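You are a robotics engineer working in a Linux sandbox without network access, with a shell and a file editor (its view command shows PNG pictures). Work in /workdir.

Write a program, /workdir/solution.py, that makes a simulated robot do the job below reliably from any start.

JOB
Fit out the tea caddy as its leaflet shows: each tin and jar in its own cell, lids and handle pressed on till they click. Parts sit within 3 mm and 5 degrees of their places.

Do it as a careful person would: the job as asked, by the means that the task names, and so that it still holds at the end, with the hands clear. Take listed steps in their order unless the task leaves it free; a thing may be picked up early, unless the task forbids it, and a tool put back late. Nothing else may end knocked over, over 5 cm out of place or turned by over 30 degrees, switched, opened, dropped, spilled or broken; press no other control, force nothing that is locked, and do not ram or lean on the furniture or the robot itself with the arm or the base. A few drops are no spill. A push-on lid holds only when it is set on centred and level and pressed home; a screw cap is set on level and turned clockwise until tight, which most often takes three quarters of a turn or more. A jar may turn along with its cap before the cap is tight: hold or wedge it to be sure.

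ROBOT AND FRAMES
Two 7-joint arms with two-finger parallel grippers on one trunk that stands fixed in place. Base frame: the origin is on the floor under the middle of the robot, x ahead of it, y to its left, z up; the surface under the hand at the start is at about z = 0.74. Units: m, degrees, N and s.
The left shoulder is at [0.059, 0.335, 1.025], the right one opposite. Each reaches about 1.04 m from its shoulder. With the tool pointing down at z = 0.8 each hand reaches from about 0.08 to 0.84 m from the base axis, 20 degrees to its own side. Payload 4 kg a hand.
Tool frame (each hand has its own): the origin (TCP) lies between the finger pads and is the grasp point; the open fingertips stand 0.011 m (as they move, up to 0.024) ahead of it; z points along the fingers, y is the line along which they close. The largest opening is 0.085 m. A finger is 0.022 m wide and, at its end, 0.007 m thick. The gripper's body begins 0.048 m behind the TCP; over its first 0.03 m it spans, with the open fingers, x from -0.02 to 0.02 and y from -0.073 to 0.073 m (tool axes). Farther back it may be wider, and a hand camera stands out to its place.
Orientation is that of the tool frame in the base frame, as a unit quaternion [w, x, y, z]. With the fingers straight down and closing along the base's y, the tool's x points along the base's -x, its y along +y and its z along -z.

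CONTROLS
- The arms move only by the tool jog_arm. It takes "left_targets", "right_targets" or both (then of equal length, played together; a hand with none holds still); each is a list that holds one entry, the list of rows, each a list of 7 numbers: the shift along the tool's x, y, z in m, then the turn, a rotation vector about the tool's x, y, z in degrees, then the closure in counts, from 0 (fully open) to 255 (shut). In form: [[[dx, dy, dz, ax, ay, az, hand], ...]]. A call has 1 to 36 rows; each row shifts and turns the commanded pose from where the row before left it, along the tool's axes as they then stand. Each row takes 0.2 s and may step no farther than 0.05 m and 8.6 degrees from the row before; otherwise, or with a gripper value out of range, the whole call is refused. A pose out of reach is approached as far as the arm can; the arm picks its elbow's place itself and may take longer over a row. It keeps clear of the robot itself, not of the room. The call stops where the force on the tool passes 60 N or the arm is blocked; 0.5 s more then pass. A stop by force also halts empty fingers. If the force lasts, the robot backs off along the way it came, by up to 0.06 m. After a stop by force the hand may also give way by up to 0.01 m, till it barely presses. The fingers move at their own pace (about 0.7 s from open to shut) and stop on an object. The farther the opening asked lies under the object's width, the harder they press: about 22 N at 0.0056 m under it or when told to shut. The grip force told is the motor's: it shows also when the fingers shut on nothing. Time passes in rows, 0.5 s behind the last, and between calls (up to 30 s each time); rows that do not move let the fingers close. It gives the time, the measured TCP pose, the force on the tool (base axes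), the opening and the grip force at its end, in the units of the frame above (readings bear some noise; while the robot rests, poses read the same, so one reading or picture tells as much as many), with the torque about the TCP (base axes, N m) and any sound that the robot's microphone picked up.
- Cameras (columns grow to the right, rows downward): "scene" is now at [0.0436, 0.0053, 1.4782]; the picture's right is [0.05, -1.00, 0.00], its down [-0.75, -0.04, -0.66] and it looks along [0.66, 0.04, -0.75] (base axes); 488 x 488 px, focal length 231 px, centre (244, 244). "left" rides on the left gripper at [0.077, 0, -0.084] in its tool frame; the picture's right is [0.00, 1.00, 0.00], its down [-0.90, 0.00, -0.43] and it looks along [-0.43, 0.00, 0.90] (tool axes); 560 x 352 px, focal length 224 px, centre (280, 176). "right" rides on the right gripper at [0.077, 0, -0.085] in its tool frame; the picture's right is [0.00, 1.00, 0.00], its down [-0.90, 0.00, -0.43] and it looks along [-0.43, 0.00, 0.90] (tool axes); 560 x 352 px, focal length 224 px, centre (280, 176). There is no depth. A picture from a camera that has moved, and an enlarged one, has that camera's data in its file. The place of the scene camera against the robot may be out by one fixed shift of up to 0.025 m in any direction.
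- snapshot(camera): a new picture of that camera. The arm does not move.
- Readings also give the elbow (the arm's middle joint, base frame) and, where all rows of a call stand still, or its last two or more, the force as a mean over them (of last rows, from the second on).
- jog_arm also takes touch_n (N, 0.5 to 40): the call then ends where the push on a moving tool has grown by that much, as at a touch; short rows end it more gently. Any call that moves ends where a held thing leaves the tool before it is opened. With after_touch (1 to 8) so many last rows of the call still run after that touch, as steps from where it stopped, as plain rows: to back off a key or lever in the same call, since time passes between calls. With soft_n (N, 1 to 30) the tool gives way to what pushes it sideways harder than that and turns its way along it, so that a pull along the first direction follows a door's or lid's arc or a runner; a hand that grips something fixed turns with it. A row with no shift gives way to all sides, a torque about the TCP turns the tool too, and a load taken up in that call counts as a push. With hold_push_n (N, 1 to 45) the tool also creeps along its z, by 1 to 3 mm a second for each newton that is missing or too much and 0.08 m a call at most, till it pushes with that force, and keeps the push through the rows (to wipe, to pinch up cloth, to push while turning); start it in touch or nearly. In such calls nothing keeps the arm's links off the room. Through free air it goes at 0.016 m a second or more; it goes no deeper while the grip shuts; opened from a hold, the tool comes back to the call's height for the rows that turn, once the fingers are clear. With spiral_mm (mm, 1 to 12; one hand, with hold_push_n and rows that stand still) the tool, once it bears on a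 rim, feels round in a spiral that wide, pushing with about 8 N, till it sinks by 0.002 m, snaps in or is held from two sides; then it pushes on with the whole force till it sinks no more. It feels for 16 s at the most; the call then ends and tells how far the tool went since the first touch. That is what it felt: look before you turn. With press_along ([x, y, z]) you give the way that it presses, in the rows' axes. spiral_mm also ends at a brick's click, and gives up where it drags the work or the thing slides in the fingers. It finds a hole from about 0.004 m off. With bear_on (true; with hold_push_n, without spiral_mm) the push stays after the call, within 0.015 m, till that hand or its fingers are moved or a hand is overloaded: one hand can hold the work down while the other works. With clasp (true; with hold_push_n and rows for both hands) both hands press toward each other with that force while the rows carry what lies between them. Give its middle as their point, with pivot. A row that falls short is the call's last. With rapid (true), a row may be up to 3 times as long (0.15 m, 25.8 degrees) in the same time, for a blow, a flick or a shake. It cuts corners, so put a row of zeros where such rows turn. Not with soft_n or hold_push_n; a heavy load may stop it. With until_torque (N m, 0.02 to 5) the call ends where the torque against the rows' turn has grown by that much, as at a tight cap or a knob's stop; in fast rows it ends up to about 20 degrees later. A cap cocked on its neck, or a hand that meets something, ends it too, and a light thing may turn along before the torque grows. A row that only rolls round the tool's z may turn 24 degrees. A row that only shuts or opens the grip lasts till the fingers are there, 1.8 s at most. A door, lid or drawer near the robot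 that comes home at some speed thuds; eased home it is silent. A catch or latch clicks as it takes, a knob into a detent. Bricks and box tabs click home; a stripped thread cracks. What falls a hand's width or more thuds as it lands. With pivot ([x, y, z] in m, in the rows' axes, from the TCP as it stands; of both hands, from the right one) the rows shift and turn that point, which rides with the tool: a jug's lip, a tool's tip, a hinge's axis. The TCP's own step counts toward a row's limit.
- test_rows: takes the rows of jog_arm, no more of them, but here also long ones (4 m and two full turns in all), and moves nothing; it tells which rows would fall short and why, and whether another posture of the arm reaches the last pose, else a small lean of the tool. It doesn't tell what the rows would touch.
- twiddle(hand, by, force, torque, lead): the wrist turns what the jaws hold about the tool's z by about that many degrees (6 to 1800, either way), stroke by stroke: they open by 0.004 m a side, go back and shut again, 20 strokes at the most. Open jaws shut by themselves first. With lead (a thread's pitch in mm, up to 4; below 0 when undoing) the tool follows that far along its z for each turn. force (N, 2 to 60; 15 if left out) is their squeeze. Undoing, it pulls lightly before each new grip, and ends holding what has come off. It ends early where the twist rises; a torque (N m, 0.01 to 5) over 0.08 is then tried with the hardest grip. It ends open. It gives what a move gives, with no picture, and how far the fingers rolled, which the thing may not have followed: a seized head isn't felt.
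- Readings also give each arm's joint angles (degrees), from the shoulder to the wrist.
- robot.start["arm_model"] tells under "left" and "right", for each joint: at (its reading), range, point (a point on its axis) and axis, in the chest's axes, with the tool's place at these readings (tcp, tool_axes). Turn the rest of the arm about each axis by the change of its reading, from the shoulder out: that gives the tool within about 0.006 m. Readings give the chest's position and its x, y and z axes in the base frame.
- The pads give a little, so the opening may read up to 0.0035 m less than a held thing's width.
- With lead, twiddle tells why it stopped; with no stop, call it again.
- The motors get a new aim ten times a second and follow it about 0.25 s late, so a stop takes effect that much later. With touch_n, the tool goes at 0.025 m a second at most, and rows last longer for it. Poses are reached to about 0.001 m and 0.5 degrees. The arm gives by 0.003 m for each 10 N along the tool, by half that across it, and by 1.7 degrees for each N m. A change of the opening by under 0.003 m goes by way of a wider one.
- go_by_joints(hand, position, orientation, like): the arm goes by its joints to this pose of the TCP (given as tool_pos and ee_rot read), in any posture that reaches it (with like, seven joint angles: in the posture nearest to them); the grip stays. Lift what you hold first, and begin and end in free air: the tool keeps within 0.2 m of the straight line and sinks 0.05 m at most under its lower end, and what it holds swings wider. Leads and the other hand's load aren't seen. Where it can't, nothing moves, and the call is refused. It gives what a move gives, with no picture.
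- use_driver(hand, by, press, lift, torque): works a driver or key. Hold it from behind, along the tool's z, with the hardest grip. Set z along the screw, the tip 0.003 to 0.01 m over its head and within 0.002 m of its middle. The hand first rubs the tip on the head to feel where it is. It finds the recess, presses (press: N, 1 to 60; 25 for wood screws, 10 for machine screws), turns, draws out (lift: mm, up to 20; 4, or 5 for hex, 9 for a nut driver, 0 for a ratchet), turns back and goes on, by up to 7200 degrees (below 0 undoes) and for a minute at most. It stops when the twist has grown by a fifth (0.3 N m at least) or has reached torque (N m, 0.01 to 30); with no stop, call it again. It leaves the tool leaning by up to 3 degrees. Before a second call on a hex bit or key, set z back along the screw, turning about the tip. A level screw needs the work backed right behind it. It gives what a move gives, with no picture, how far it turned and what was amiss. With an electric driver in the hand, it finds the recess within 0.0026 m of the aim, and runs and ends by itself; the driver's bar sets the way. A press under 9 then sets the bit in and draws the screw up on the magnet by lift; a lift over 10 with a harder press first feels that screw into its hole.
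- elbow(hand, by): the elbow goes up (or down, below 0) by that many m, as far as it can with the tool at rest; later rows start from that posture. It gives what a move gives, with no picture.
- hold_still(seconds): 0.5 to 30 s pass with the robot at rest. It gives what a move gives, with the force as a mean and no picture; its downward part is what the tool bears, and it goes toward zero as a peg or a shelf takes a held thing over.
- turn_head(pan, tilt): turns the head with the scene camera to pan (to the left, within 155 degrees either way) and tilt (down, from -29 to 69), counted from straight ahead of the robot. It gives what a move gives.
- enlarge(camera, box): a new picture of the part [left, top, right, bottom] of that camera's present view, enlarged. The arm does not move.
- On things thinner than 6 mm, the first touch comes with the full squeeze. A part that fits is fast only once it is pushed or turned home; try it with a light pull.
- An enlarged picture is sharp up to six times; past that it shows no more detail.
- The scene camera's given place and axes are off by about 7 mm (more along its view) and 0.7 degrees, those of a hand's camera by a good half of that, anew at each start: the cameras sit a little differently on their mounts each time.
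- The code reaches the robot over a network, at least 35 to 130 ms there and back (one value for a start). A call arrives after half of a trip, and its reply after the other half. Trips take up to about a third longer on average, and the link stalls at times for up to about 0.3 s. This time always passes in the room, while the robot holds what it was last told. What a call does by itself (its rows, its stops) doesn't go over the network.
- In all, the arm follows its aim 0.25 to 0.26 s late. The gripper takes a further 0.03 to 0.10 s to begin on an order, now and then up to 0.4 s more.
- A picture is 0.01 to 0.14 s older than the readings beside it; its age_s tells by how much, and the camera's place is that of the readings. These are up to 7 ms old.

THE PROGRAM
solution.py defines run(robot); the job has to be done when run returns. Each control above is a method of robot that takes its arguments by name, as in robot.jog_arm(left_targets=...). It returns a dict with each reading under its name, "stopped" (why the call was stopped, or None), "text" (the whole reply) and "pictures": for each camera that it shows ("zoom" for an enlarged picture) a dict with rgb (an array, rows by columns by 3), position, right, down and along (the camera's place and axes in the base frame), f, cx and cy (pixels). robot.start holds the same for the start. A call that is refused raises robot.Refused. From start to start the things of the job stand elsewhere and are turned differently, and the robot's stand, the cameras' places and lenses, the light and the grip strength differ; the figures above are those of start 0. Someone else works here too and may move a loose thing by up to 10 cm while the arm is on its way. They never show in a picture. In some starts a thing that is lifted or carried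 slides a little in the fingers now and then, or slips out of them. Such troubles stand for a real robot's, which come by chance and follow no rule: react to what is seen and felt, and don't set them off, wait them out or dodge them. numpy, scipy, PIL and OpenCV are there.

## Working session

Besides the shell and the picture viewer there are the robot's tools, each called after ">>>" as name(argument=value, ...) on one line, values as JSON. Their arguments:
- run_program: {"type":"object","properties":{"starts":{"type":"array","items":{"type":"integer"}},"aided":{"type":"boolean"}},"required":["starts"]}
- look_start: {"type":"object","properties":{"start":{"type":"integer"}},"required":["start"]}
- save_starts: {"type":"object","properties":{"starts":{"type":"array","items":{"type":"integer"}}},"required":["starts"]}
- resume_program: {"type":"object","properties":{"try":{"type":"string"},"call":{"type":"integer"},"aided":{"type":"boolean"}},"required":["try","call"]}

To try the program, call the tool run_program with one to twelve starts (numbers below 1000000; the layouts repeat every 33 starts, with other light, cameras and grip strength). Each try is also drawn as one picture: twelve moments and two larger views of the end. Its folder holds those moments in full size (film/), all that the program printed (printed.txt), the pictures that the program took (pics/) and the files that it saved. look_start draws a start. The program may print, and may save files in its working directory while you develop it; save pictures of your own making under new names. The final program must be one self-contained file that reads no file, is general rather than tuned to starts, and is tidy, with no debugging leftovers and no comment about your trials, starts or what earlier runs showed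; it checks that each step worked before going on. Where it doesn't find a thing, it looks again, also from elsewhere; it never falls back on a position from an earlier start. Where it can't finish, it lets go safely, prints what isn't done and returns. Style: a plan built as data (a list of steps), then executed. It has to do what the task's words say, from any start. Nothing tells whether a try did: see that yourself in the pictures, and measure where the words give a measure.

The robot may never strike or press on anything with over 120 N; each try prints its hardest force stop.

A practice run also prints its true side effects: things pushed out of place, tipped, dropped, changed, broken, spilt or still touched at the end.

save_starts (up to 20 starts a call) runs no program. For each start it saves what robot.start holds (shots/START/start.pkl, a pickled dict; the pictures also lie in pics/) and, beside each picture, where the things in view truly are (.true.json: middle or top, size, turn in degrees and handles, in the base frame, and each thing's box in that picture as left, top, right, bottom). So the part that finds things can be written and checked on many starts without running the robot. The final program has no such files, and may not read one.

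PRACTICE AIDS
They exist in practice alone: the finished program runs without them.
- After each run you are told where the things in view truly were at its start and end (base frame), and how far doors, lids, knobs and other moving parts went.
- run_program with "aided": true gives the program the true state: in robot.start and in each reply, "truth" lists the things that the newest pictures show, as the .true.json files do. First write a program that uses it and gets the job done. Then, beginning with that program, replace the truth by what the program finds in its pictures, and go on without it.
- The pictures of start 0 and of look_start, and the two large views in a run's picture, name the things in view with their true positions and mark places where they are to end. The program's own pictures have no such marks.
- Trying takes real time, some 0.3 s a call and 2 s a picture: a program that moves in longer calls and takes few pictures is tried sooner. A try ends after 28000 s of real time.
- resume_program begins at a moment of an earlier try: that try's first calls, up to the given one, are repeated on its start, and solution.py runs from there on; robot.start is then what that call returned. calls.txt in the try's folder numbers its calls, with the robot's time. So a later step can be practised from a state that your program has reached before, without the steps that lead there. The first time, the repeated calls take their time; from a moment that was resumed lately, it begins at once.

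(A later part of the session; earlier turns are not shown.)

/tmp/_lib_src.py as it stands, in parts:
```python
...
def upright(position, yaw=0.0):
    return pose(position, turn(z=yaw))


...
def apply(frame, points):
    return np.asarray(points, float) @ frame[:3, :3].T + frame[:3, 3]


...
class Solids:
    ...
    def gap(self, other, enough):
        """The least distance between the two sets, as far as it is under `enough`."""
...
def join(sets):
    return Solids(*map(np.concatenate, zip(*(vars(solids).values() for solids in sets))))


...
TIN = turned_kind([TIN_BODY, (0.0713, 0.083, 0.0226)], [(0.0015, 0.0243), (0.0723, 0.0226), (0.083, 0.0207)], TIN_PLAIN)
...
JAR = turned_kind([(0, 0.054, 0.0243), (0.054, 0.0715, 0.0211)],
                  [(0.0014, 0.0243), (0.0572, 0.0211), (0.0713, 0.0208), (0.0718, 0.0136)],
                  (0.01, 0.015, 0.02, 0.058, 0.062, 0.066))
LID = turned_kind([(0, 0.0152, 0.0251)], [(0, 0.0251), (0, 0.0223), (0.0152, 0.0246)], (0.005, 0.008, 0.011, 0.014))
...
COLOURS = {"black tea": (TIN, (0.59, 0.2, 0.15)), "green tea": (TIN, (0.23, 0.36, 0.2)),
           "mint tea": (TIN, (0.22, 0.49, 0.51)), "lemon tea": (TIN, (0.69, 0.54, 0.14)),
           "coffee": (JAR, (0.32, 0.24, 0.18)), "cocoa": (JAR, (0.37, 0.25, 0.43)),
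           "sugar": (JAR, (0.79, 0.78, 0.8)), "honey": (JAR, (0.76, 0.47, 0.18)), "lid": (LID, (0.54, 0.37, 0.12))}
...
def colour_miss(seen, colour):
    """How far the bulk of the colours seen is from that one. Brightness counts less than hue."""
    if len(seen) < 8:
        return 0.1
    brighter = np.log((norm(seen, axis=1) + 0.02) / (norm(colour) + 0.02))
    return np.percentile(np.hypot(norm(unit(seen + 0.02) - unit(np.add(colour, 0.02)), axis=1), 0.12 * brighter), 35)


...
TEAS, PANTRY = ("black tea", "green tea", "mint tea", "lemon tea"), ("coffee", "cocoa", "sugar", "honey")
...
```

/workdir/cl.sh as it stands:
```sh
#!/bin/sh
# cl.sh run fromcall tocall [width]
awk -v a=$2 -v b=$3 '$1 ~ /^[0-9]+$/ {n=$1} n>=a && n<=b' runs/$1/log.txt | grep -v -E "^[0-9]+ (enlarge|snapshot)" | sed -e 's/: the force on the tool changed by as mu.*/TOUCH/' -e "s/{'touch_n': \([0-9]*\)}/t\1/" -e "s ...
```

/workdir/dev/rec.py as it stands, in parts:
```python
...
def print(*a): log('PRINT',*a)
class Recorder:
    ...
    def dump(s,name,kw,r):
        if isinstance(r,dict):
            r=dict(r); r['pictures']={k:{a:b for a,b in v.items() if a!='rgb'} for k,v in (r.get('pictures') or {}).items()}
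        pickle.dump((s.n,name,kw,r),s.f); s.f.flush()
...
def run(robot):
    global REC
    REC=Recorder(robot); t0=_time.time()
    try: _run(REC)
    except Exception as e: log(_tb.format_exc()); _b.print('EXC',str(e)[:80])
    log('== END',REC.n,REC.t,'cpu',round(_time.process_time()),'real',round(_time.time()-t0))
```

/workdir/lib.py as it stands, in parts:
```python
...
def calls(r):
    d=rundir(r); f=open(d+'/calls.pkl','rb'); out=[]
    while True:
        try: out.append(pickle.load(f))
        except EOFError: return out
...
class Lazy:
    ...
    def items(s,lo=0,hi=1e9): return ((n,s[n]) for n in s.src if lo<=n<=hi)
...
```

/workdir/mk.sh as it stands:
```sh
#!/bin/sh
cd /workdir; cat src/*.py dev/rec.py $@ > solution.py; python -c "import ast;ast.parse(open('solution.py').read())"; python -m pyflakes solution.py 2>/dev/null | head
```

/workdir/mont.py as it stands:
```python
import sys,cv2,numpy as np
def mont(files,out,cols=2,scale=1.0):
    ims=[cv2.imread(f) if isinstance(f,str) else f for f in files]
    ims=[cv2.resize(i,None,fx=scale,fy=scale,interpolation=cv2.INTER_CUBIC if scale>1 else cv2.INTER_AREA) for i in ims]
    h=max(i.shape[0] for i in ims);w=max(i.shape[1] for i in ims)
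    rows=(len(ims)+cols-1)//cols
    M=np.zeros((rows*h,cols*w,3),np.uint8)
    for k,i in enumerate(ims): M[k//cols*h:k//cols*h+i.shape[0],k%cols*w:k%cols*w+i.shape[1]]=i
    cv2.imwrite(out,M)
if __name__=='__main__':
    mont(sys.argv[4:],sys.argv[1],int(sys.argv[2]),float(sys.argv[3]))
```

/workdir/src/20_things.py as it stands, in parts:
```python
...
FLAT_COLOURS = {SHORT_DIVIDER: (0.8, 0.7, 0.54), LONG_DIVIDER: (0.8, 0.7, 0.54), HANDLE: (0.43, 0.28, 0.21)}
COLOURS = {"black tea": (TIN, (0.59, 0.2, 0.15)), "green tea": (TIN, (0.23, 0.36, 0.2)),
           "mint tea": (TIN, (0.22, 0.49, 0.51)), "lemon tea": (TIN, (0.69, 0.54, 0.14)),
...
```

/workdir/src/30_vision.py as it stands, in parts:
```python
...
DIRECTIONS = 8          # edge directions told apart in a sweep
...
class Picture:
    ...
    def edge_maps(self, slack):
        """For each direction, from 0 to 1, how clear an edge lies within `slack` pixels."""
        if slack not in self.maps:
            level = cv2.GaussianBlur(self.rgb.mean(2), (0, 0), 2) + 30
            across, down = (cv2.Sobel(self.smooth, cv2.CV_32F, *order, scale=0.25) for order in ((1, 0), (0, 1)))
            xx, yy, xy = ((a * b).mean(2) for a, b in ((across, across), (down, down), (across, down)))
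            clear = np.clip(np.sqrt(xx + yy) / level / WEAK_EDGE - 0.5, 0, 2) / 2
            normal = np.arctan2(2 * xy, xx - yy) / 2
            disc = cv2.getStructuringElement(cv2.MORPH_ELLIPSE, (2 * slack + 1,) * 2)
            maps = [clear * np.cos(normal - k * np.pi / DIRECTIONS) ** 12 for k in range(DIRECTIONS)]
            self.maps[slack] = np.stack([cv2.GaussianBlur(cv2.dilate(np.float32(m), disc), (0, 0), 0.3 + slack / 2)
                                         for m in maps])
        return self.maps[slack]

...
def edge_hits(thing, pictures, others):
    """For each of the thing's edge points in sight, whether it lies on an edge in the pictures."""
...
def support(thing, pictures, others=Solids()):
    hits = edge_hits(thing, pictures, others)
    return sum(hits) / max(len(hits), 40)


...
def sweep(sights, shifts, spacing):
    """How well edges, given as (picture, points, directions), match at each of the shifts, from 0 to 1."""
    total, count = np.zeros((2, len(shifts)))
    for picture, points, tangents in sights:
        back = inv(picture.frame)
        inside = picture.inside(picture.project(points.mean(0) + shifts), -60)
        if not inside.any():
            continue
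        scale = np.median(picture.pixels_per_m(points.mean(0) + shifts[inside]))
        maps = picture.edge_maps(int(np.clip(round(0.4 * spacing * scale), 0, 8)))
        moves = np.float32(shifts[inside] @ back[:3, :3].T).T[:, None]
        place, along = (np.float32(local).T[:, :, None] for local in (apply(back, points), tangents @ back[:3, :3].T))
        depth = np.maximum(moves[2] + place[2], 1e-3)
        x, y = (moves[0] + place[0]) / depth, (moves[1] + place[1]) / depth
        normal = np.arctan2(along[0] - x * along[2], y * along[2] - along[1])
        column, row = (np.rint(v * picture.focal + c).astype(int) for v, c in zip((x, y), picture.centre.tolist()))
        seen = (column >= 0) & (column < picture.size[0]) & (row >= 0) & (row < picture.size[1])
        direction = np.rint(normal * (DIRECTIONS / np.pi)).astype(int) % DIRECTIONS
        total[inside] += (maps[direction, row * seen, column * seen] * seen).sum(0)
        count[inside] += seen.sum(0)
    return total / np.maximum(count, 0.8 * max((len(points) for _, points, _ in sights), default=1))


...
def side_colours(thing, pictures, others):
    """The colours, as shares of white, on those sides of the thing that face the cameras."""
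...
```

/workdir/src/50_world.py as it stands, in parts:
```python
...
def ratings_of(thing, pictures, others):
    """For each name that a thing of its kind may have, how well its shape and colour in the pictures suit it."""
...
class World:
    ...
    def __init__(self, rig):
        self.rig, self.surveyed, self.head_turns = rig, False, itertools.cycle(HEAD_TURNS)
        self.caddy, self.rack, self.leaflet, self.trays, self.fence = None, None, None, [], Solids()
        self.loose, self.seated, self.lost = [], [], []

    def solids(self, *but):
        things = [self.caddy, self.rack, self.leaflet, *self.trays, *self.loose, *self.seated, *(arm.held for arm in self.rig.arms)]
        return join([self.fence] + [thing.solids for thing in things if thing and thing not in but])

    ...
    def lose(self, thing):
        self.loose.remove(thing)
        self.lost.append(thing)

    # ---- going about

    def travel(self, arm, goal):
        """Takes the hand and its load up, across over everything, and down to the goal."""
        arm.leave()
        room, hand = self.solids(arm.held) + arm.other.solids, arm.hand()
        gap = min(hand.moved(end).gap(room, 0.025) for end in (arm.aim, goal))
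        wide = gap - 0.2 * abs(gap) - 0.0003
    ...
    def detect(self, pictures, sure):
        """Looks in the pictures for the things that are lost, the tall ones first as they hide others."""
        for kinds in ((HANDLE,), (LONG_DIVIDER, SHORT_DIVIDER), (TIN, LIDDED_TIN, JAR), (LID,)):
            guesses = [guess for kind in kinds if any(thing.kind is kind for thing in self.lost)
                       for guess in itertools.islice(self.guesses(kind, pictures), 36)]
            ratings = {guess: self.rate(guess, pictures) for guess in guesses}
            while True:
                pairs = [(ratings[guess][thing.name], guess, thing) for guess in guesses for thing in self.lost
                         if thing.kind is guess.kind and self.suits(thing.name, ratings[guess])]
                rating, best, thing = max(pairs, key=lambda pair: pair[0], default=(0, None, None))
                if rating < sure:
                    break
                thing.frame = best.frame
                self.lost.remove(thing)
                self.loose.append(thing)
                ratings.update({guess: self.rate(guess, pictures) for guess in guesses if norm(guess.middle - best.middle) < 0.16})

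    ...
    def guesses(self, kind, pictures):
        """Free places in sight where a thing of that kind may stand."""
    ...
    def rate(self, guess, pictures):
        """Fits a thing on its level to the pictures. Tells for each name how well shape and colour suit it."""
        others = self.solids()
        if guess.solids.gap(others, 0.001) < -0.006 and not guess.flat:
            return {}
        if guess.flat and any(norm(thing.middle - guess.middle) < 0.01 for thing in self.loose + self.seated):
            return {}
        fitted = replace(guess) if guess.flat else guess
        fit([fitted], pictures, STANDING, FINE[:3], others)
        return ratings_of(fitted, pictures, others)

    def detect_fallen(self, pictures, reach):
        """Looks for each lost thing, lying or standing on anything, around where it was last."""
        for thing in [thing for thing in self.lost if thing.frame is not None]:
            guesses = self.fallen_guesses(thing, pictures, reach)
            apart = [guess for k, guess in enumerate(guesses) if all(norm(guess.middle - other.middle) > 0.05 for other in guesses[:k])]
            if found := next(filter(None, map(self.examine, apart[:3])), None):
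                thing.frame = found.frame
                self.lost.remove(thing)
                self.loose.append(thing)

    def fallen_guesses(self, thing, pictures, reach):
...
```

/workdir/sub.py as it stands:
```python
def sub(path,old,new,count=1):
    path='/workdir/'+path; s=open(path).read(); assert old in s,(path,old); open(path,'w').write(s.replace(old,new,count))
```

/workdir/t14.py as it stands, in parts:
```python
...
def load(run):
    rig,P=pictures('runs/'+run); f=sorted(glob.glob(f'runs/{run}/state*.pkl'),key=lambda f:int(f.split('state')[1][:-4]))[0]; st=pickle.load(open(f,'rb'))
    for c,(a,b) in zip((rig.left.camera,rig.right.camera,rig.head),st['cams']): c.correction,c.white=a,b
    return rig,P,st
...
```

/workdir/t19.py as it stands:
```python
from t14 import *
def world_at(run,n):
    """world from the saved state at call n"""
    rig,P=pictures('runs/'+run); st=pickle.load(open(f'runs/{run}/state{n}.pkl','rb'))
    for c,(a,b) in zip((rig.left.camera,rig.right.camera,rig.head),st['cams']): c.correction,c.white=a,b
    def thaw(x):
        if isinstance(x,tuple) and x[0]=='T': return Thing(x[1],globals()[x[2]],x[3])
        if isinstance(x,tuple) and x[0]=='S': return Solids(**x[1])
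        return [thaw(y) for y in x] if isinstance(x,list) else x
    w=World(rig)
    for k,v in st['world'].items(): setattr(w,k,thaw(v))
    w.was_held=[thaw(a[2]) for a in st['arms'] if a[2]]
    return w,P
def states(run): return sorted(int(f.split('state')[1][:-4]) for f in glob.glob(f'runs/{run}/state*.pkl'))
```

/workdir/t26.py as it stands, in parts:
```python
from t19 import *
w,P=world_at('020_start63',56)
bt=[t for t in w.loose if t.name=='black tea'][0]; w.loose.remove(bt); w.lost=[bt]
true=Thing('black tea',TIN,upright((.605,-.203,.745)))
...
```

View /workdir/v/a.png

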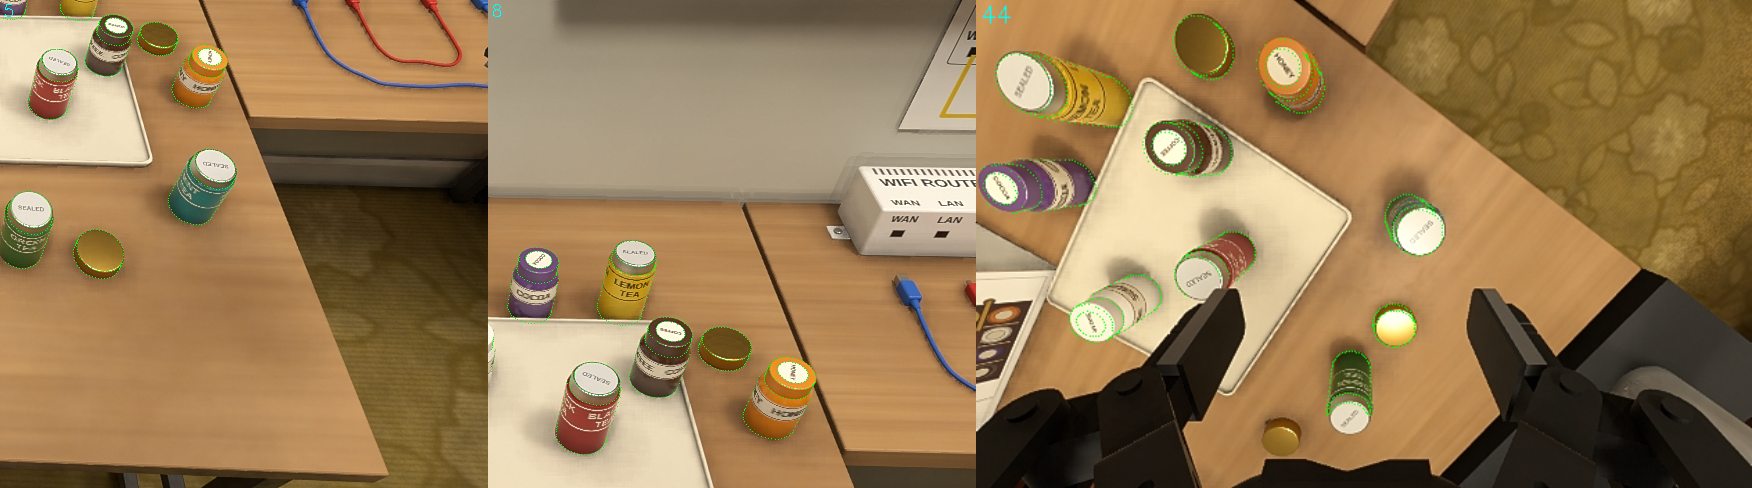

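```bash
cd /workdir; python - <<'E'
from sub import sub
sub('src/30_vision.py','''"""For each direction, from 0 to 1, how clear an edge lies within `slack` pixels."""''','''"""For each direction, from 0 to 255, how clear an edge lies within `slack` pixels."""''')
sub('src/30_vision.py','''maps = [clear * np.cos(normal - k * np.pi / DIRECTIONS) ** 12 for k in range(DIRECTIONS)]
            self.maps[slack] = np.stack([cv2.GaussianBlur(cv2.dilate(np.float32(m), disc), (0, 0), 0.3 + slack / 2)
                                         for m in maps])''','''maps = (np.uint8(255 * clear * np.cos(normal - k * np.pi / DIRECTIONS) ** 12) for k in range(DIRECTIONS))
            self.maps[slack] = np.stack([cv2.GaussianBlur(cv2.dilate(m, disc), (0, 0), 0.3 + slack / 2) for m in maps])''')
sub('src/30_vision.py','''(maps[direction, row * seen, column * seen] * seen).sum(0)''','''(maps[direction, row * seen, column * seen] * seen).sum(0) / 255''')
sub('src/50_world.py','''        if guess.solids.gap(others, 0.001) < -0.006 and not guess.flat:
            return {}
        if guess.flat and any(norm(thing.middle - guess.middle) < 0.01 for thing in self.loose + self.seated):
            return {}''','''        overlaps = not guess.flat and guess.solids.gap(others, 0.001) < -0.006
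        if overlaps or any(norm(thing.middle - guess.middle) < 0.02 for thing in self.loose + self.seated):
            return {}''')
E
cat > t27.py <<'E'
# ratings of true things and of the best false guesses in the first head pictures
from t19 import *
out={}
for run in sys.argv[2:]:
    S=states(run)
    if not S: continue
    try: w,P=world_at(run,S[0])
    except Exception as e: print(run,e); continue
    scene=[p for n,p in P.items(0,14) if p.camera.name=='scene'][:6]
    if run=='020_start63': [t for t in w.loose if t.name=='black tea'][0].frame=upright((.605,-.203,.745))
    rec=[]
    for t in [t for t in w.loose if not t.flat]:
        o=w.solids(t); rec.append((t.name,True,t.kind.height,support(t,scene,o),side_colours(t,scene,o),len(edge_hits(t,scene,o))))
    o=w.solids()
    for kind in (TIN,JAR,LID):
        for g in itertools.islice(w.guesses(kind,scene),36):
            if w.rate(g,scene): rec.append((g.middle,False,kind.height,support(g,scene,o),side_colours(g,scene,o),len(edge_hits(g,scene,o))))
    out[run]=rec
    import resource; print(run,len(rec),resource.getrusage(0).ru_maxrss//1000,flush=True)
pickle.dump(out,open(sys.argv[1],'wb'))
E
(python t27.py /tmp/ra.pkl $(cd runs; ls -d 019* 017*) > /tmp/ra.txt 2>&1 &) ; timeout 550 python t27.py /tmp/rb.pkl $(cd runs; ls -d 020* 018*) | tail -5; sleep 20; tail -3 /tmp/ra.txt
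```

```text
020_start59 97 460
020_start60 87 460
020_start61 89 460
020_start62 92 460
020_start63 93 460
019_start54 93 319
019_start55 94 319
019_start56 86 319
```

```bash
cd /workdir; cat > t28.py <<'E'
from lib import *
R={**pickle.load(open('/tmp/ra.pkl','rb')),**pickle.load(open('/tmp/rb.pkl','rb'))}; print(len(R))
def cm0(seen,colour): return colour_miss(seen,colour)
def mk(sheens,pen):
    def cm(seen,colour): return min(colour_miss(seen,np.add(colour,s))+pen*s for s in sheens)
    return cm
for label,cm in (('now',cm0),('sheen',mk((0,.05,.1),.15)),('sheen2',mk((0,.05,.1,.15),.3))):
  print(label)
  for name,(kind,col) in COLOURS.items():
    T=[];F=[];M=[]
    for run,rec in R.items():
        f=[0]
        for n,true,h,sup,seen,cnt in rec:
            if h!=kind.height: continue
            r=sup+.06-1.3*cm(seen,col)
            if true and n==name:
                T.append(r); M.append(r-max([sup+.06-1.3*cm(seen,c) for m,(k,c) in COLOURS.items() if k is kind and m!=name],default=0))
            elif not true: f.append(r)
        F.append(max(f))
    print(f'  {name:10}',np.sort(T)[:4].round(2),'med',np.median(T).round(2),'false',np.sort(F)[-4:].round(2),'margin',np.sort(M)[:3].round(2))
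E
python t28.py
```

```text
33
now
  black tea  [0.29 0.66 0.67 0.68] med 0.82 false [0.4  0.42 0.48 0.55] margin [0.19 0.2  0.2 ]
  green tea  [0.42 0.67 0.69 0.73] med 0.82 false [0.42 0.5  0.55 0.55] margin [0.29 0.3  0.3 ]
  mint tea   [0.48 0.7  0.74 0.74] med 0.83 false [0.4  0.41 0.42 0.55] margin [0.18 0.2  0.26]
  lemon tea  [0.45 0.7  0.73 0.74] med 0.82 false [0.4  0.4  0.42 0.55] margin [0.32 0.35 0.36]
  coffee     [0.3  0.71 0.81 0.81] med 0.85 false [0.49 0.49 0.49 0.52] margin [0.05 0.07 0.08]
  cocoa      [0.38 0.89 0.89 0.9 ] med 0.93 false [0.38 0.42 0.43 0.49] margin [0.12 0.12 0.12]
  sugar      [0.43 0.53 0.66 0.69] med 0.75 false [0.59 0.6  0.61 0.65] margin [0.2  0.23 0.24]
  honey      [0.37 0.81 0.86 0.86] med 0.92 false [0.38 0.41 0.42 0.49] margin [0.14 0.16 0.16]
  lid        [0.33 0.4  0.5  0.52] med 0.93 false [0.55 0.56 0.6  0.73] margin [0.33 0.4  0.5 ]
sheen
  black tea  [0.29 0.73 0.75 0.77] med 0.83 false [0.4  0.42 0.48 0.55] margin [0.27 0.27 0.27]
  green tea  [0.42 0.67 0.69 0.73] med 0.82 false [0.42 0.5  0.55 0.55] margin [0.24 0.25 0.25]
  mint tea   [0.48 0.72 0.74 0.74] med 0.83 false [0.4  0.41 0.42 0.55] margin [0.14 0.15 0.22]
  lemon tea  [0.46 0.73 0.73 0.74] med 0.82 false [0.42 0.42 0.46 0.55] margin [0.31 0.31 0.32]
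  coffee     [0.3  0.71 0.81 0.81] med 0.86 false [0.5  0.51 0.51 0.53] margin [0.04 0.08 0.08]
  cocoa      [0.38 0.9  0.9  0.9 ] med 0.93 false [0.43 0.43 0.46 0.49] margin [0.12 0.13 0.13]
  sugar      [0.43 0.53 0.66 0.69] med 0.75 false [0.59 0.6  0.61 0.65] margin [0.13 0.16 0.17]
  honey      [0.39 0.81 0.86 0.86] med 0.93 false [0.41 0.44 0.48 0.49] margin [0.17 0.17 0.17]
  lid        [0.33 0.4  0.5  0.52] med 0.94 false [0.55 0.56 0.6  0.73] margin [0.33 0.4  0.5 ]
sheen2
  black tea  [0.29 0.73 0.75 0.75] med 0.82 false [0.4  0.42 0.48 0.55] margin [0.27 0.27 0.27]
  green tea  [0.42 0.67 0.69 0.73] med 0.82 false [0.42 0.5  0.55 0.55] margin [0.26 0.26 0.27]
  mint tea   [0.48 0.71 0.74 0.74] med 0.83 false [0.4  0.41 0.42 0.55] margin [0.15 0.17 0.24]
  lemon tea  [0.45 0.72 0.73 0.74] med 0.82 false [0.42 0.42 0.45 0.55] margin [0.31 0.32 0.32]
  coffee     [0.3  0.71 0.81 0.81] med 0.85 false [0.49 0.49 0.5  0.52] margin [0.05 0.09 0.09]
  cocoa      [0.38 0.89 0.89 0.9 ] med 0.93 false [0.41 0.43 0.44 0.49] margin [0.12 0.12 0.13]
  sugar      [0.43 0.53 0.66 0.69] med 0.75 false [0.59 0.6  0.61 0.65] margin [0.14 0.17 0.18]
  honey      [0.38 0.81 0.86 0.86] med 0.92 false [0.41 0.42 0.46 0.49] margin [0.15 0.16 0.16]
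  lid        [0.33 0.4  0.5  0.52] med 0.93 false [0.55 0.56 0.6  0.73] margin [0.33 0.4  0.5 ]
```

```bash
cd /workdir; python - <<'E'
from sub import sub
sub('src/20_things.py','(0.59, 0.2, 0.15)','(0.6, 0.23, 0.19)')
sub('src/50_world.py','''        self.loose, self.seated, self.lost = [], [], []
''','''        self.loose, self.seated, self.lost = [], [], []
        self.finds = []     # a place where something keeps being found and lost again is trusted less each time
''')
sub('src/50_world.py','''                thing.frame = best.frame
                self.lost.remove(thing)
                self.loose.append(thing)
                ratings.update''','''                self.regain(thing, best.frame)
                ratings.update''')
sub('src/50_world.py','''                thing.frame = found.frame
                self.lost.remove(thing)
                self.loose.append(thing)
''','''                self.regain(thing, found.frame)
''')
sub('src/50_world.py','''        self.lost.append(thing)

    # ---- going''','''        self.lost.append(thing)

    def regain(self, thing, frame):
        thing.frame = frame
        self.lost.remove(thing)
        self.loose.append(thing)
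        self.finds.append(thing.middle)

    # ---- going''')
sub('src/50_world.py','''        return ratings_of(fitted, pictures, others)
''','''        distrust = 0.04 * sum(norm(place - guess.middle) < 0.01 for place in self.finds)
        return {name: rating - distrust for name, rating in ratings_of(fitted, pictures, others).items()}
''')
E
cat t18.py | head -30; python - <<'E'
from lib import *
c=calls('runs/020_start62'); r=[r for n,nm,k,r in c if isinstance(r,dict) and r.get('truth')][-1]
for x in r['truth'][:30]: print(x if not isinstance(x,dict) else {k:v for k,v in x.items() if k in('name','centre','yaw','tilt')})
E
```

```text
from t10 import *
rng=np.random.default_rng(int(sys.argv[1])); N=int(sys.argv[2])
cases=[(0,0),(3,0),(4,0),(12,0),(8,0),(8,1),(16,0)]
if len(sys.argv)>3: cases=eval(sys.argv[3])
for k,st in cases:
  outs=[]; t0=time.time()
  for _ in range(N):
    s=int(rng.integers(33)); w=true_world(s)
    for n,p in PL[:k]:
        c=[t for t in w.loose if t.name==n]
        if c: w.loose.remove(c[0])
        if n=='lid': next(t for t in w.seated if t.kind is TIN).kind=LIDDED_TIN
        elif c: c[0].frame=w.caddy.frame@p; w.seated.append(c[0])
    n,p=PL[k]; c=[t for t in w.loose if t.name==n]
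    if not c: continue
    t=c[0]
    for o in c[1:]: o.name='other'
    home=t.middle; w.loose.remove(t)
    for _ in range(500):
        xy=home[:2]+rng.normal(0,.07,2); f=upright((*xy,w.floor(xy)),rng.uniform(0,360))@t.kind.resting(FALLEN[t.kind][st]); t.frame=f
        if t.solids.gap(w.solids(),.01)>.002 and xy[0]<.9: break
    else: continue
    w.loose.append(t); _,o=plan(w,n,w.caddy.frame@p); outs.append(o.replace(n[:3]+' ','') if 'FAIL' not in o else f'FAIL(s{s} {t.middle[:2].round(2)} gap {t.solids.gap(w.solids(t),.05)*1000:.0f})')
  print(n,st,round(time.time()-t0),' '.join(outs),flush=True)
{'name': 'tea caddy', 'centre': [0.58, 0.095, 0.761], 'yaw': -90.0, 'tilt': 0}
{'name': 'short divider', 'centre': [0.58, 0.036, 0.77], 'yaw': 0.0, 'tilt': 0}
{'name': 'short divider', 'centre': [0.579, 0.095, 0.77], 'yaw': 0.0, 'tilt': 0}
{'name': 'short divider', 'centre': [0.579, 0.154, 0.77], 'yaw': 0.0, 'tilt': 0}
{'name': 'long divider', 'centre': [0.579, 0.094, 0.77], 'yaw': -90.0, 'tilt': 0}
{'name': 'black tea tin', 'centre': [0.608, 0.185, 0.792], 'yaw': -179.0, 'tilt': 0}
{'name': 'green tea tin', 'centre': [0.607, 0.124, 0.792], 'yaw': 169.0, 'tilt': 0}
{'name': 'mint tea tin', 'centre': [0.608, 0.066, 0.792], 'yaw': -68.0, 'tilt': 0}
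{'name': 'lemon tea tin', 'centre': [0.609, 0.009, 0.792], 'yaw': 61.0, 'tilt': 0}
{'name': 'coffee jar', 'centre': [0.55, 0.182, 0.786], 'yaw': -153.0, 'tilt': 0}
{'name': 'cocoa jar', 'centre': [0.549, 0.124, 0.786], 'yaw': -170.0, 'tilt': 0}
{'name': 'sugar jar', 'centre': [0.55, 0.066, 0.786], 'yaw': -65.0, 'tilt': 0}
{'name': 'honey jar', 'centre': [0.551, 0.007, 0.786], 'yaw': -129.0, 'tilt': 0}
{'name': 'tin lid', 'centre': [0.608, 0.185, 0.83], 'yaw': -147.0, 'tilt': 0}
{'name': 'tin lid', 'centre': [0.607, 0.124, 0.83], 'yaw': 174.0, 'tilt': 0}
{'name': 'tin lid', 'centre': [0.608, 0.066, 0.83], 'yaw': -17.0, 'tilt': 0}
```

```bash
cd /workdir; cat > judge.py <<'E'
from lib import *
X=[-.0885,-.0295,.0295,.0885]
for d in sorted(glob.glob(f'runs/{sys.argv[1]}*')):
    try: C=calls(d)
    except Exception: continue
    T=[r['truth'] for n,nm,k,r in C if isinstance(r,dict) and r.get('truth')]
    if len(C)<300 or not T: continue
    last={}
    for t in T[-60:]:
        for x in t:
            if isinstance(x,dict) and 'centre' in x: last[x['name']]=x
    c=last['tea caddy']; f=upright(c['centre'],c['yaw']); out=[]
    for n,x,y in [(n+' tin',x,.0295) for n,x in zip(TEAS,X)]+[(n+' jar',x,-.0295) for n,x in zip(PANTRY,X)]:
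        e=(apply(inv(f),last[n]['centre'])[:2]-(x,y))*1000; out.append(f'{norm(e):.1f}({e[0]:.0f},{e[1]:.0f})')
    h=[x for k,x in last.items() if 'handle' in k]
    print(d[5:],' '.join(out),'handle',h and ((apply(inv(f),h[0]['centre'])*1000).round().tolist(),h[0]['tilt']))
E
python judge.py 019; python judge.py 020
```

```text
019_start45 1.5(-0,1) 1.4(-1,-0) 1.0(-1,1) 1.9(-2,1) 1.1(-1,1) 1.0(-1,-1) 2.0(-1,-2) 0.1(0,-0) handle []
019_start46 0.7(-1,-0) 1.6(-1,-1) 1.6(-2,-0) 1.6(2,1) 0.7(-1,1) 0.7(0,-0) 0.7(0,1) 1.6(2,1) handle []
019_start47 0.7(1,0) 1.8(-1,1) 0.6(1,0) 2.4(1,2) 0.2(-0,-0) 1.2(0,1) 1.4(-0,1) 0.5(0,-0) handle []
019_start48 1.7(-2,-1) 1.5(1,-0) 0.7(-0,-0) 0.8(-0,1) 0.8(0,-1) 0.7(0,0) 0.7(1,-0) 0.7(-0,1) handle []
019_start49 1.0(1,0) 1.0(1,0) 1.0(0,1) 1.5(1,-1) 2.0(-2,0) 1.0(-1,0) 137.2(10,137) 592.3(-43,591) handle []
019_start50 0.7(-1,1) 0.7(1,-0) 2.1(2,-1) 80.8(-14,79) 544.6(538,-87) 279.5(279,1) 257.1(226,124) 151.4(105,-109) handle []
019_start51 108.4(-1,108) 168.4(126,112) 237.8(234,40) 451.3(396,216) 511.5(511,25) 461.0(311,340) 478.4(436,-196) 283.4(273,78) handle []
019_start52 2.0(-2,-1) 1.1(-1,-0) 2.4(-2,1) 157.0(-68,-142) 639.1(423,-479) 321.7(156,-281) 144.4(108,-95) 539.8(-21,-539) handle []
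019_start53 1.8(2,1) 1.2(1,-0) 1.1(1,-0) 2.0(2,-0) 1.2(1,-1) 1.9(2,-0) 1.3(0,-1) 0.8(1,-0) handle []
019_start54 2.1(-2,1) 1.8(-2,-1) 2.1(-1,-2) 2.1(-0,-2) 1.5(-1,-0) 0.7(1,0) 0.8(1,-0) 0.3(-0,-0) handle []
019_start55 0.4(-0,0) 1.2(0,1) 0.8(-1,0) 2.2(-1,-2) 0.4(-0,0) 1.2(-1,0) 0.2(0,-0) 0.4(0,-0) handle []
019_start56 0.4(0,-0) 1.5(1,-1) 1.8(2,0) 1.9(2,-0) 0.4(0,-0) 0.2(0,-0) 1.1(1,0) 0.4(-0,0) handle []
020_start49 1.0(1,0) 1.4(1,1) 1.4(1,1) 2.0(2,-0) 1.5(-1,1) 1.0(-1,0) 0.0(-0,-0) 1.5(-1,-1) handle []
020_start57 0.7(-1,-0) 0.7(1,-0) 0.7(1,-0) 1.6(2,1) 0.7(0,1) 0.7(0,1) 0.7(0,-0) 0.7(1,1) handle []
020_start59 1.2(1,1) 1.5(-1,-1) 2.0(-2,-0) 2.1(-2,-1) 1.1(-1,-0) 1.1(0,-1) 0.1(0,0) 0.2(0,0) handle []
020_start60 1.9(1,1) 2.0(1,2) 0.8(0,1) 1.3(-0,-1) 1.7(-2,0) 0.6(-1,0) 1.5(-1,0) 0.5(-0,-0) handle []
020_start61 0.7(0,-1) 1.8(-1,-1) 2.5(-2,-1) 1.7(-1,-1) 1.2(-0,-1) 0.9(-0,-1) 0.6(-0,-1) 0.3(0,-0) handle []
020_start62 2.1(-2,-1) 2.5(1,-2) 1.6(-1,-1) 2.5(-3,-0) 1.6(1,-0) 1.6(0,-1) 0.7(-1,-0) 0.7(-1,1) handle []
```

```bash
cd /workdir; for s in 49 60 62; do grep -E "OFF" runs/020_start$s/log.txt | cut -c1-90 | awk 'NF>1' | head -10; done; ./cl.sh 020_start49 430 447 | grep -v "M caddy"
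```

```text
   OFF black 1.4
   OFF black 2.0 green 1.2
   OFF black 2.0 green 1.3 mint  0.3
   OFF black 2.0 green 1.3 mint  0.1 lemon 1.2
   OFF black 1.2 green 1.3 mint  0.5 lemon 1.5
   OFF black 1.2 green 1.9 mint  0.3 lemon 1.5
   OFF black 1.2 green 0.8 mint  1.3 lemon 1.3
   OFF black 0.8 green 0.9 mint  1.7 lemon 2.2
   OFF black 0.9 green 0.6 mint  1.8 lemon 1.7 coffe 0.0
   OFF black 1.2 green 1.1 mint  1.8 lemon 1.2 coffe 0.7 cocoa 1.4
   OFF black 0.2
   OFF black 0.4 green 0.7
   OFF black 0.3 green 0.8 mint  1.4
   OFF black 0.4 green 0.7 mint  1.6 lemon 1.7
   OFF black 1.1 green 1.2 mint  1.6 lemon 1.9
   OFF black 1.5 green 1.5 mint  1.5 lemon 1.8
   OFF black 1.5 green 1.9 mint  1.5 lemon 1.9
   OFF black 1.5 green 1.5 mint  1.6 lemon 2.2
   OFF black 1.3 green 2.1 mint  1.8 lemon 2.0 coffe 0.8
   OFF black 1.4 green 1.5 mint  1.7 lemon 2.1 coffe 0.8 cocoa 0.1
   OFF black 0.8
   OFF black 0.8 green 0.9
   OFF black 0.8 green 0.9 mint  1.5
   OFF black 0.7 green 0.8 mint  1.6 lemon 1.3
   OFF black 1.4 green 0.6 mint  1.1 lemon 0.8
   OFF black 2.2 green 1.3 mint  1.6 lemon 1.3
   OFF green 1.8 mint  1.1 lemon 0.7
   OFF green 2.0 mint  1.2 lemon 0.8 black 0.7
   OFF green 2.2 mint  1.2 lemon 2.2 black 0.7
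   OFF green 1.4 mint  0.6 lemon 1.8 black 1.5 coffe 1.1
430 715.4 jog r 1 [0.5367 0.1031 0.9265] F [-0.3 0.3 -0.4] w 0.0508 
 M mint tea True [0.85 0.85] d [-0.8 -0.1 -0. ] [ 0. -0. 0.] err [-0.3 -0.9 -0.5] lean 0.0/0
 M held lid True [0.77 0.94] d [ 0.4 -0.4 1.8] [ 0.9 -2.4 0. ] err [ 0.1 -0.8 0.9] lean 2.8/0
433 718.2 jog r 2 [0.5348 0.1033 0.8655] F [0.5 0.0 -0.5] w 0.0508 
434 719.5 jog r 1 [0.536 0.1018 0.8673] F [0.0 -0.2 -0.6] w 0.0508 
 M held lid True [0.89 0.9] d [ 0.8 -0. -0.8] [ 0. -0.1 0. ] err [ 0.6 -0.3 0.8] lean 0.2/2
437 721.8 jog r 1 [0.5363 0.1017 0.8605] F [-0.3 0.3 0.4] w 0.0508 
438 723.1 jog r 1 [0.5362 0.1003 0.8605] F [-0.4 1.0 -0.4] w 0.0508 
439 725.1 jog r 6 t2 [0.5367 0.1005 0.849] F [0.9 0.2 -1.1] w 0.0508 
440 727.6 jog r 10 t14 [0.5366 0.1004 0.846] F [0.5 0.2 0.0] w 0.0508 )TOUCH
 PRESS lid True [ 1.5 -0.6 0.9] ['snap']
441 729.4 jog r 1 [0.5352 0.1005 0.8479] F [0.5 -0.5 0.0] w 0.0508 
442 731.4 jog r 1 [0.5353 0.1005 0.848] F [0.1 -0.7 0.4] w 0.0576 
443 733.4 jog r 6 [0.5368 0.0991 0.888] F [0.2 -0.4 0.9] w 0.0576 
445 735.6 jog r 5 [0.5189 0.0893 1.0] F [-0.5 0.1 0.3] w 0.0576 
 M lemon tea True [0.88 0.88] d [-0.4 -0.3 -0. ] [ 0. -0. 0.] err [-0.8 -1.5 -0.5] lean 0.0/0
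 M mint tea True [0.62 0.64] d [-0.4 -1. 0. ] [-0. -0. -0.] err [-0. -0.8 1.6] lean 0.0/0
 M green tea True [0.76 0.76] d [0.8 0.7 0. ] [-0. 0. -0.] err [ 0.2 -0.7 1.6] lean 0.0/0
 M black tea True [0.81 0.81] d [-0.2 -0.5 0. ] [0. 0. 0.] err [-0.2 -1.5 1.6] lean 0.0/0
 OFF black 1.2 green 0.8 mint 1.3 lemon 1.3
== STEP 11 lid call 446 t 735.6 cpu 94
 >> pick right cost 3.5 pinch [ 0. 0. 13.] tz [0.41 -0.0 -0.91] at [ 813.9 -181.1 766.8] cpu 95
447 737.9 jog r 1 [0.5189 0.0894 1.0001] F [-0.6 -0.7 0.3] w 0.0645 
```

```bash
cd /workdir; python - <<'E'
from sub import sub
sub('dev/rec.py',"'real',round(_time.time()-t0))","'real',round(_time.time()-t0),'MB',__import__('resource').getrusage(0).ru_maxrss//1000)")
E
./mk.sh; (while true; do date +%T; free -m | sed -n 2p; ps -eo rss,cmd --sort=-rss | head -3 | cut -c1-100; sleep 20; done > /tmp/mem.txt 2>&1 &)
```

```text
(no output)
```

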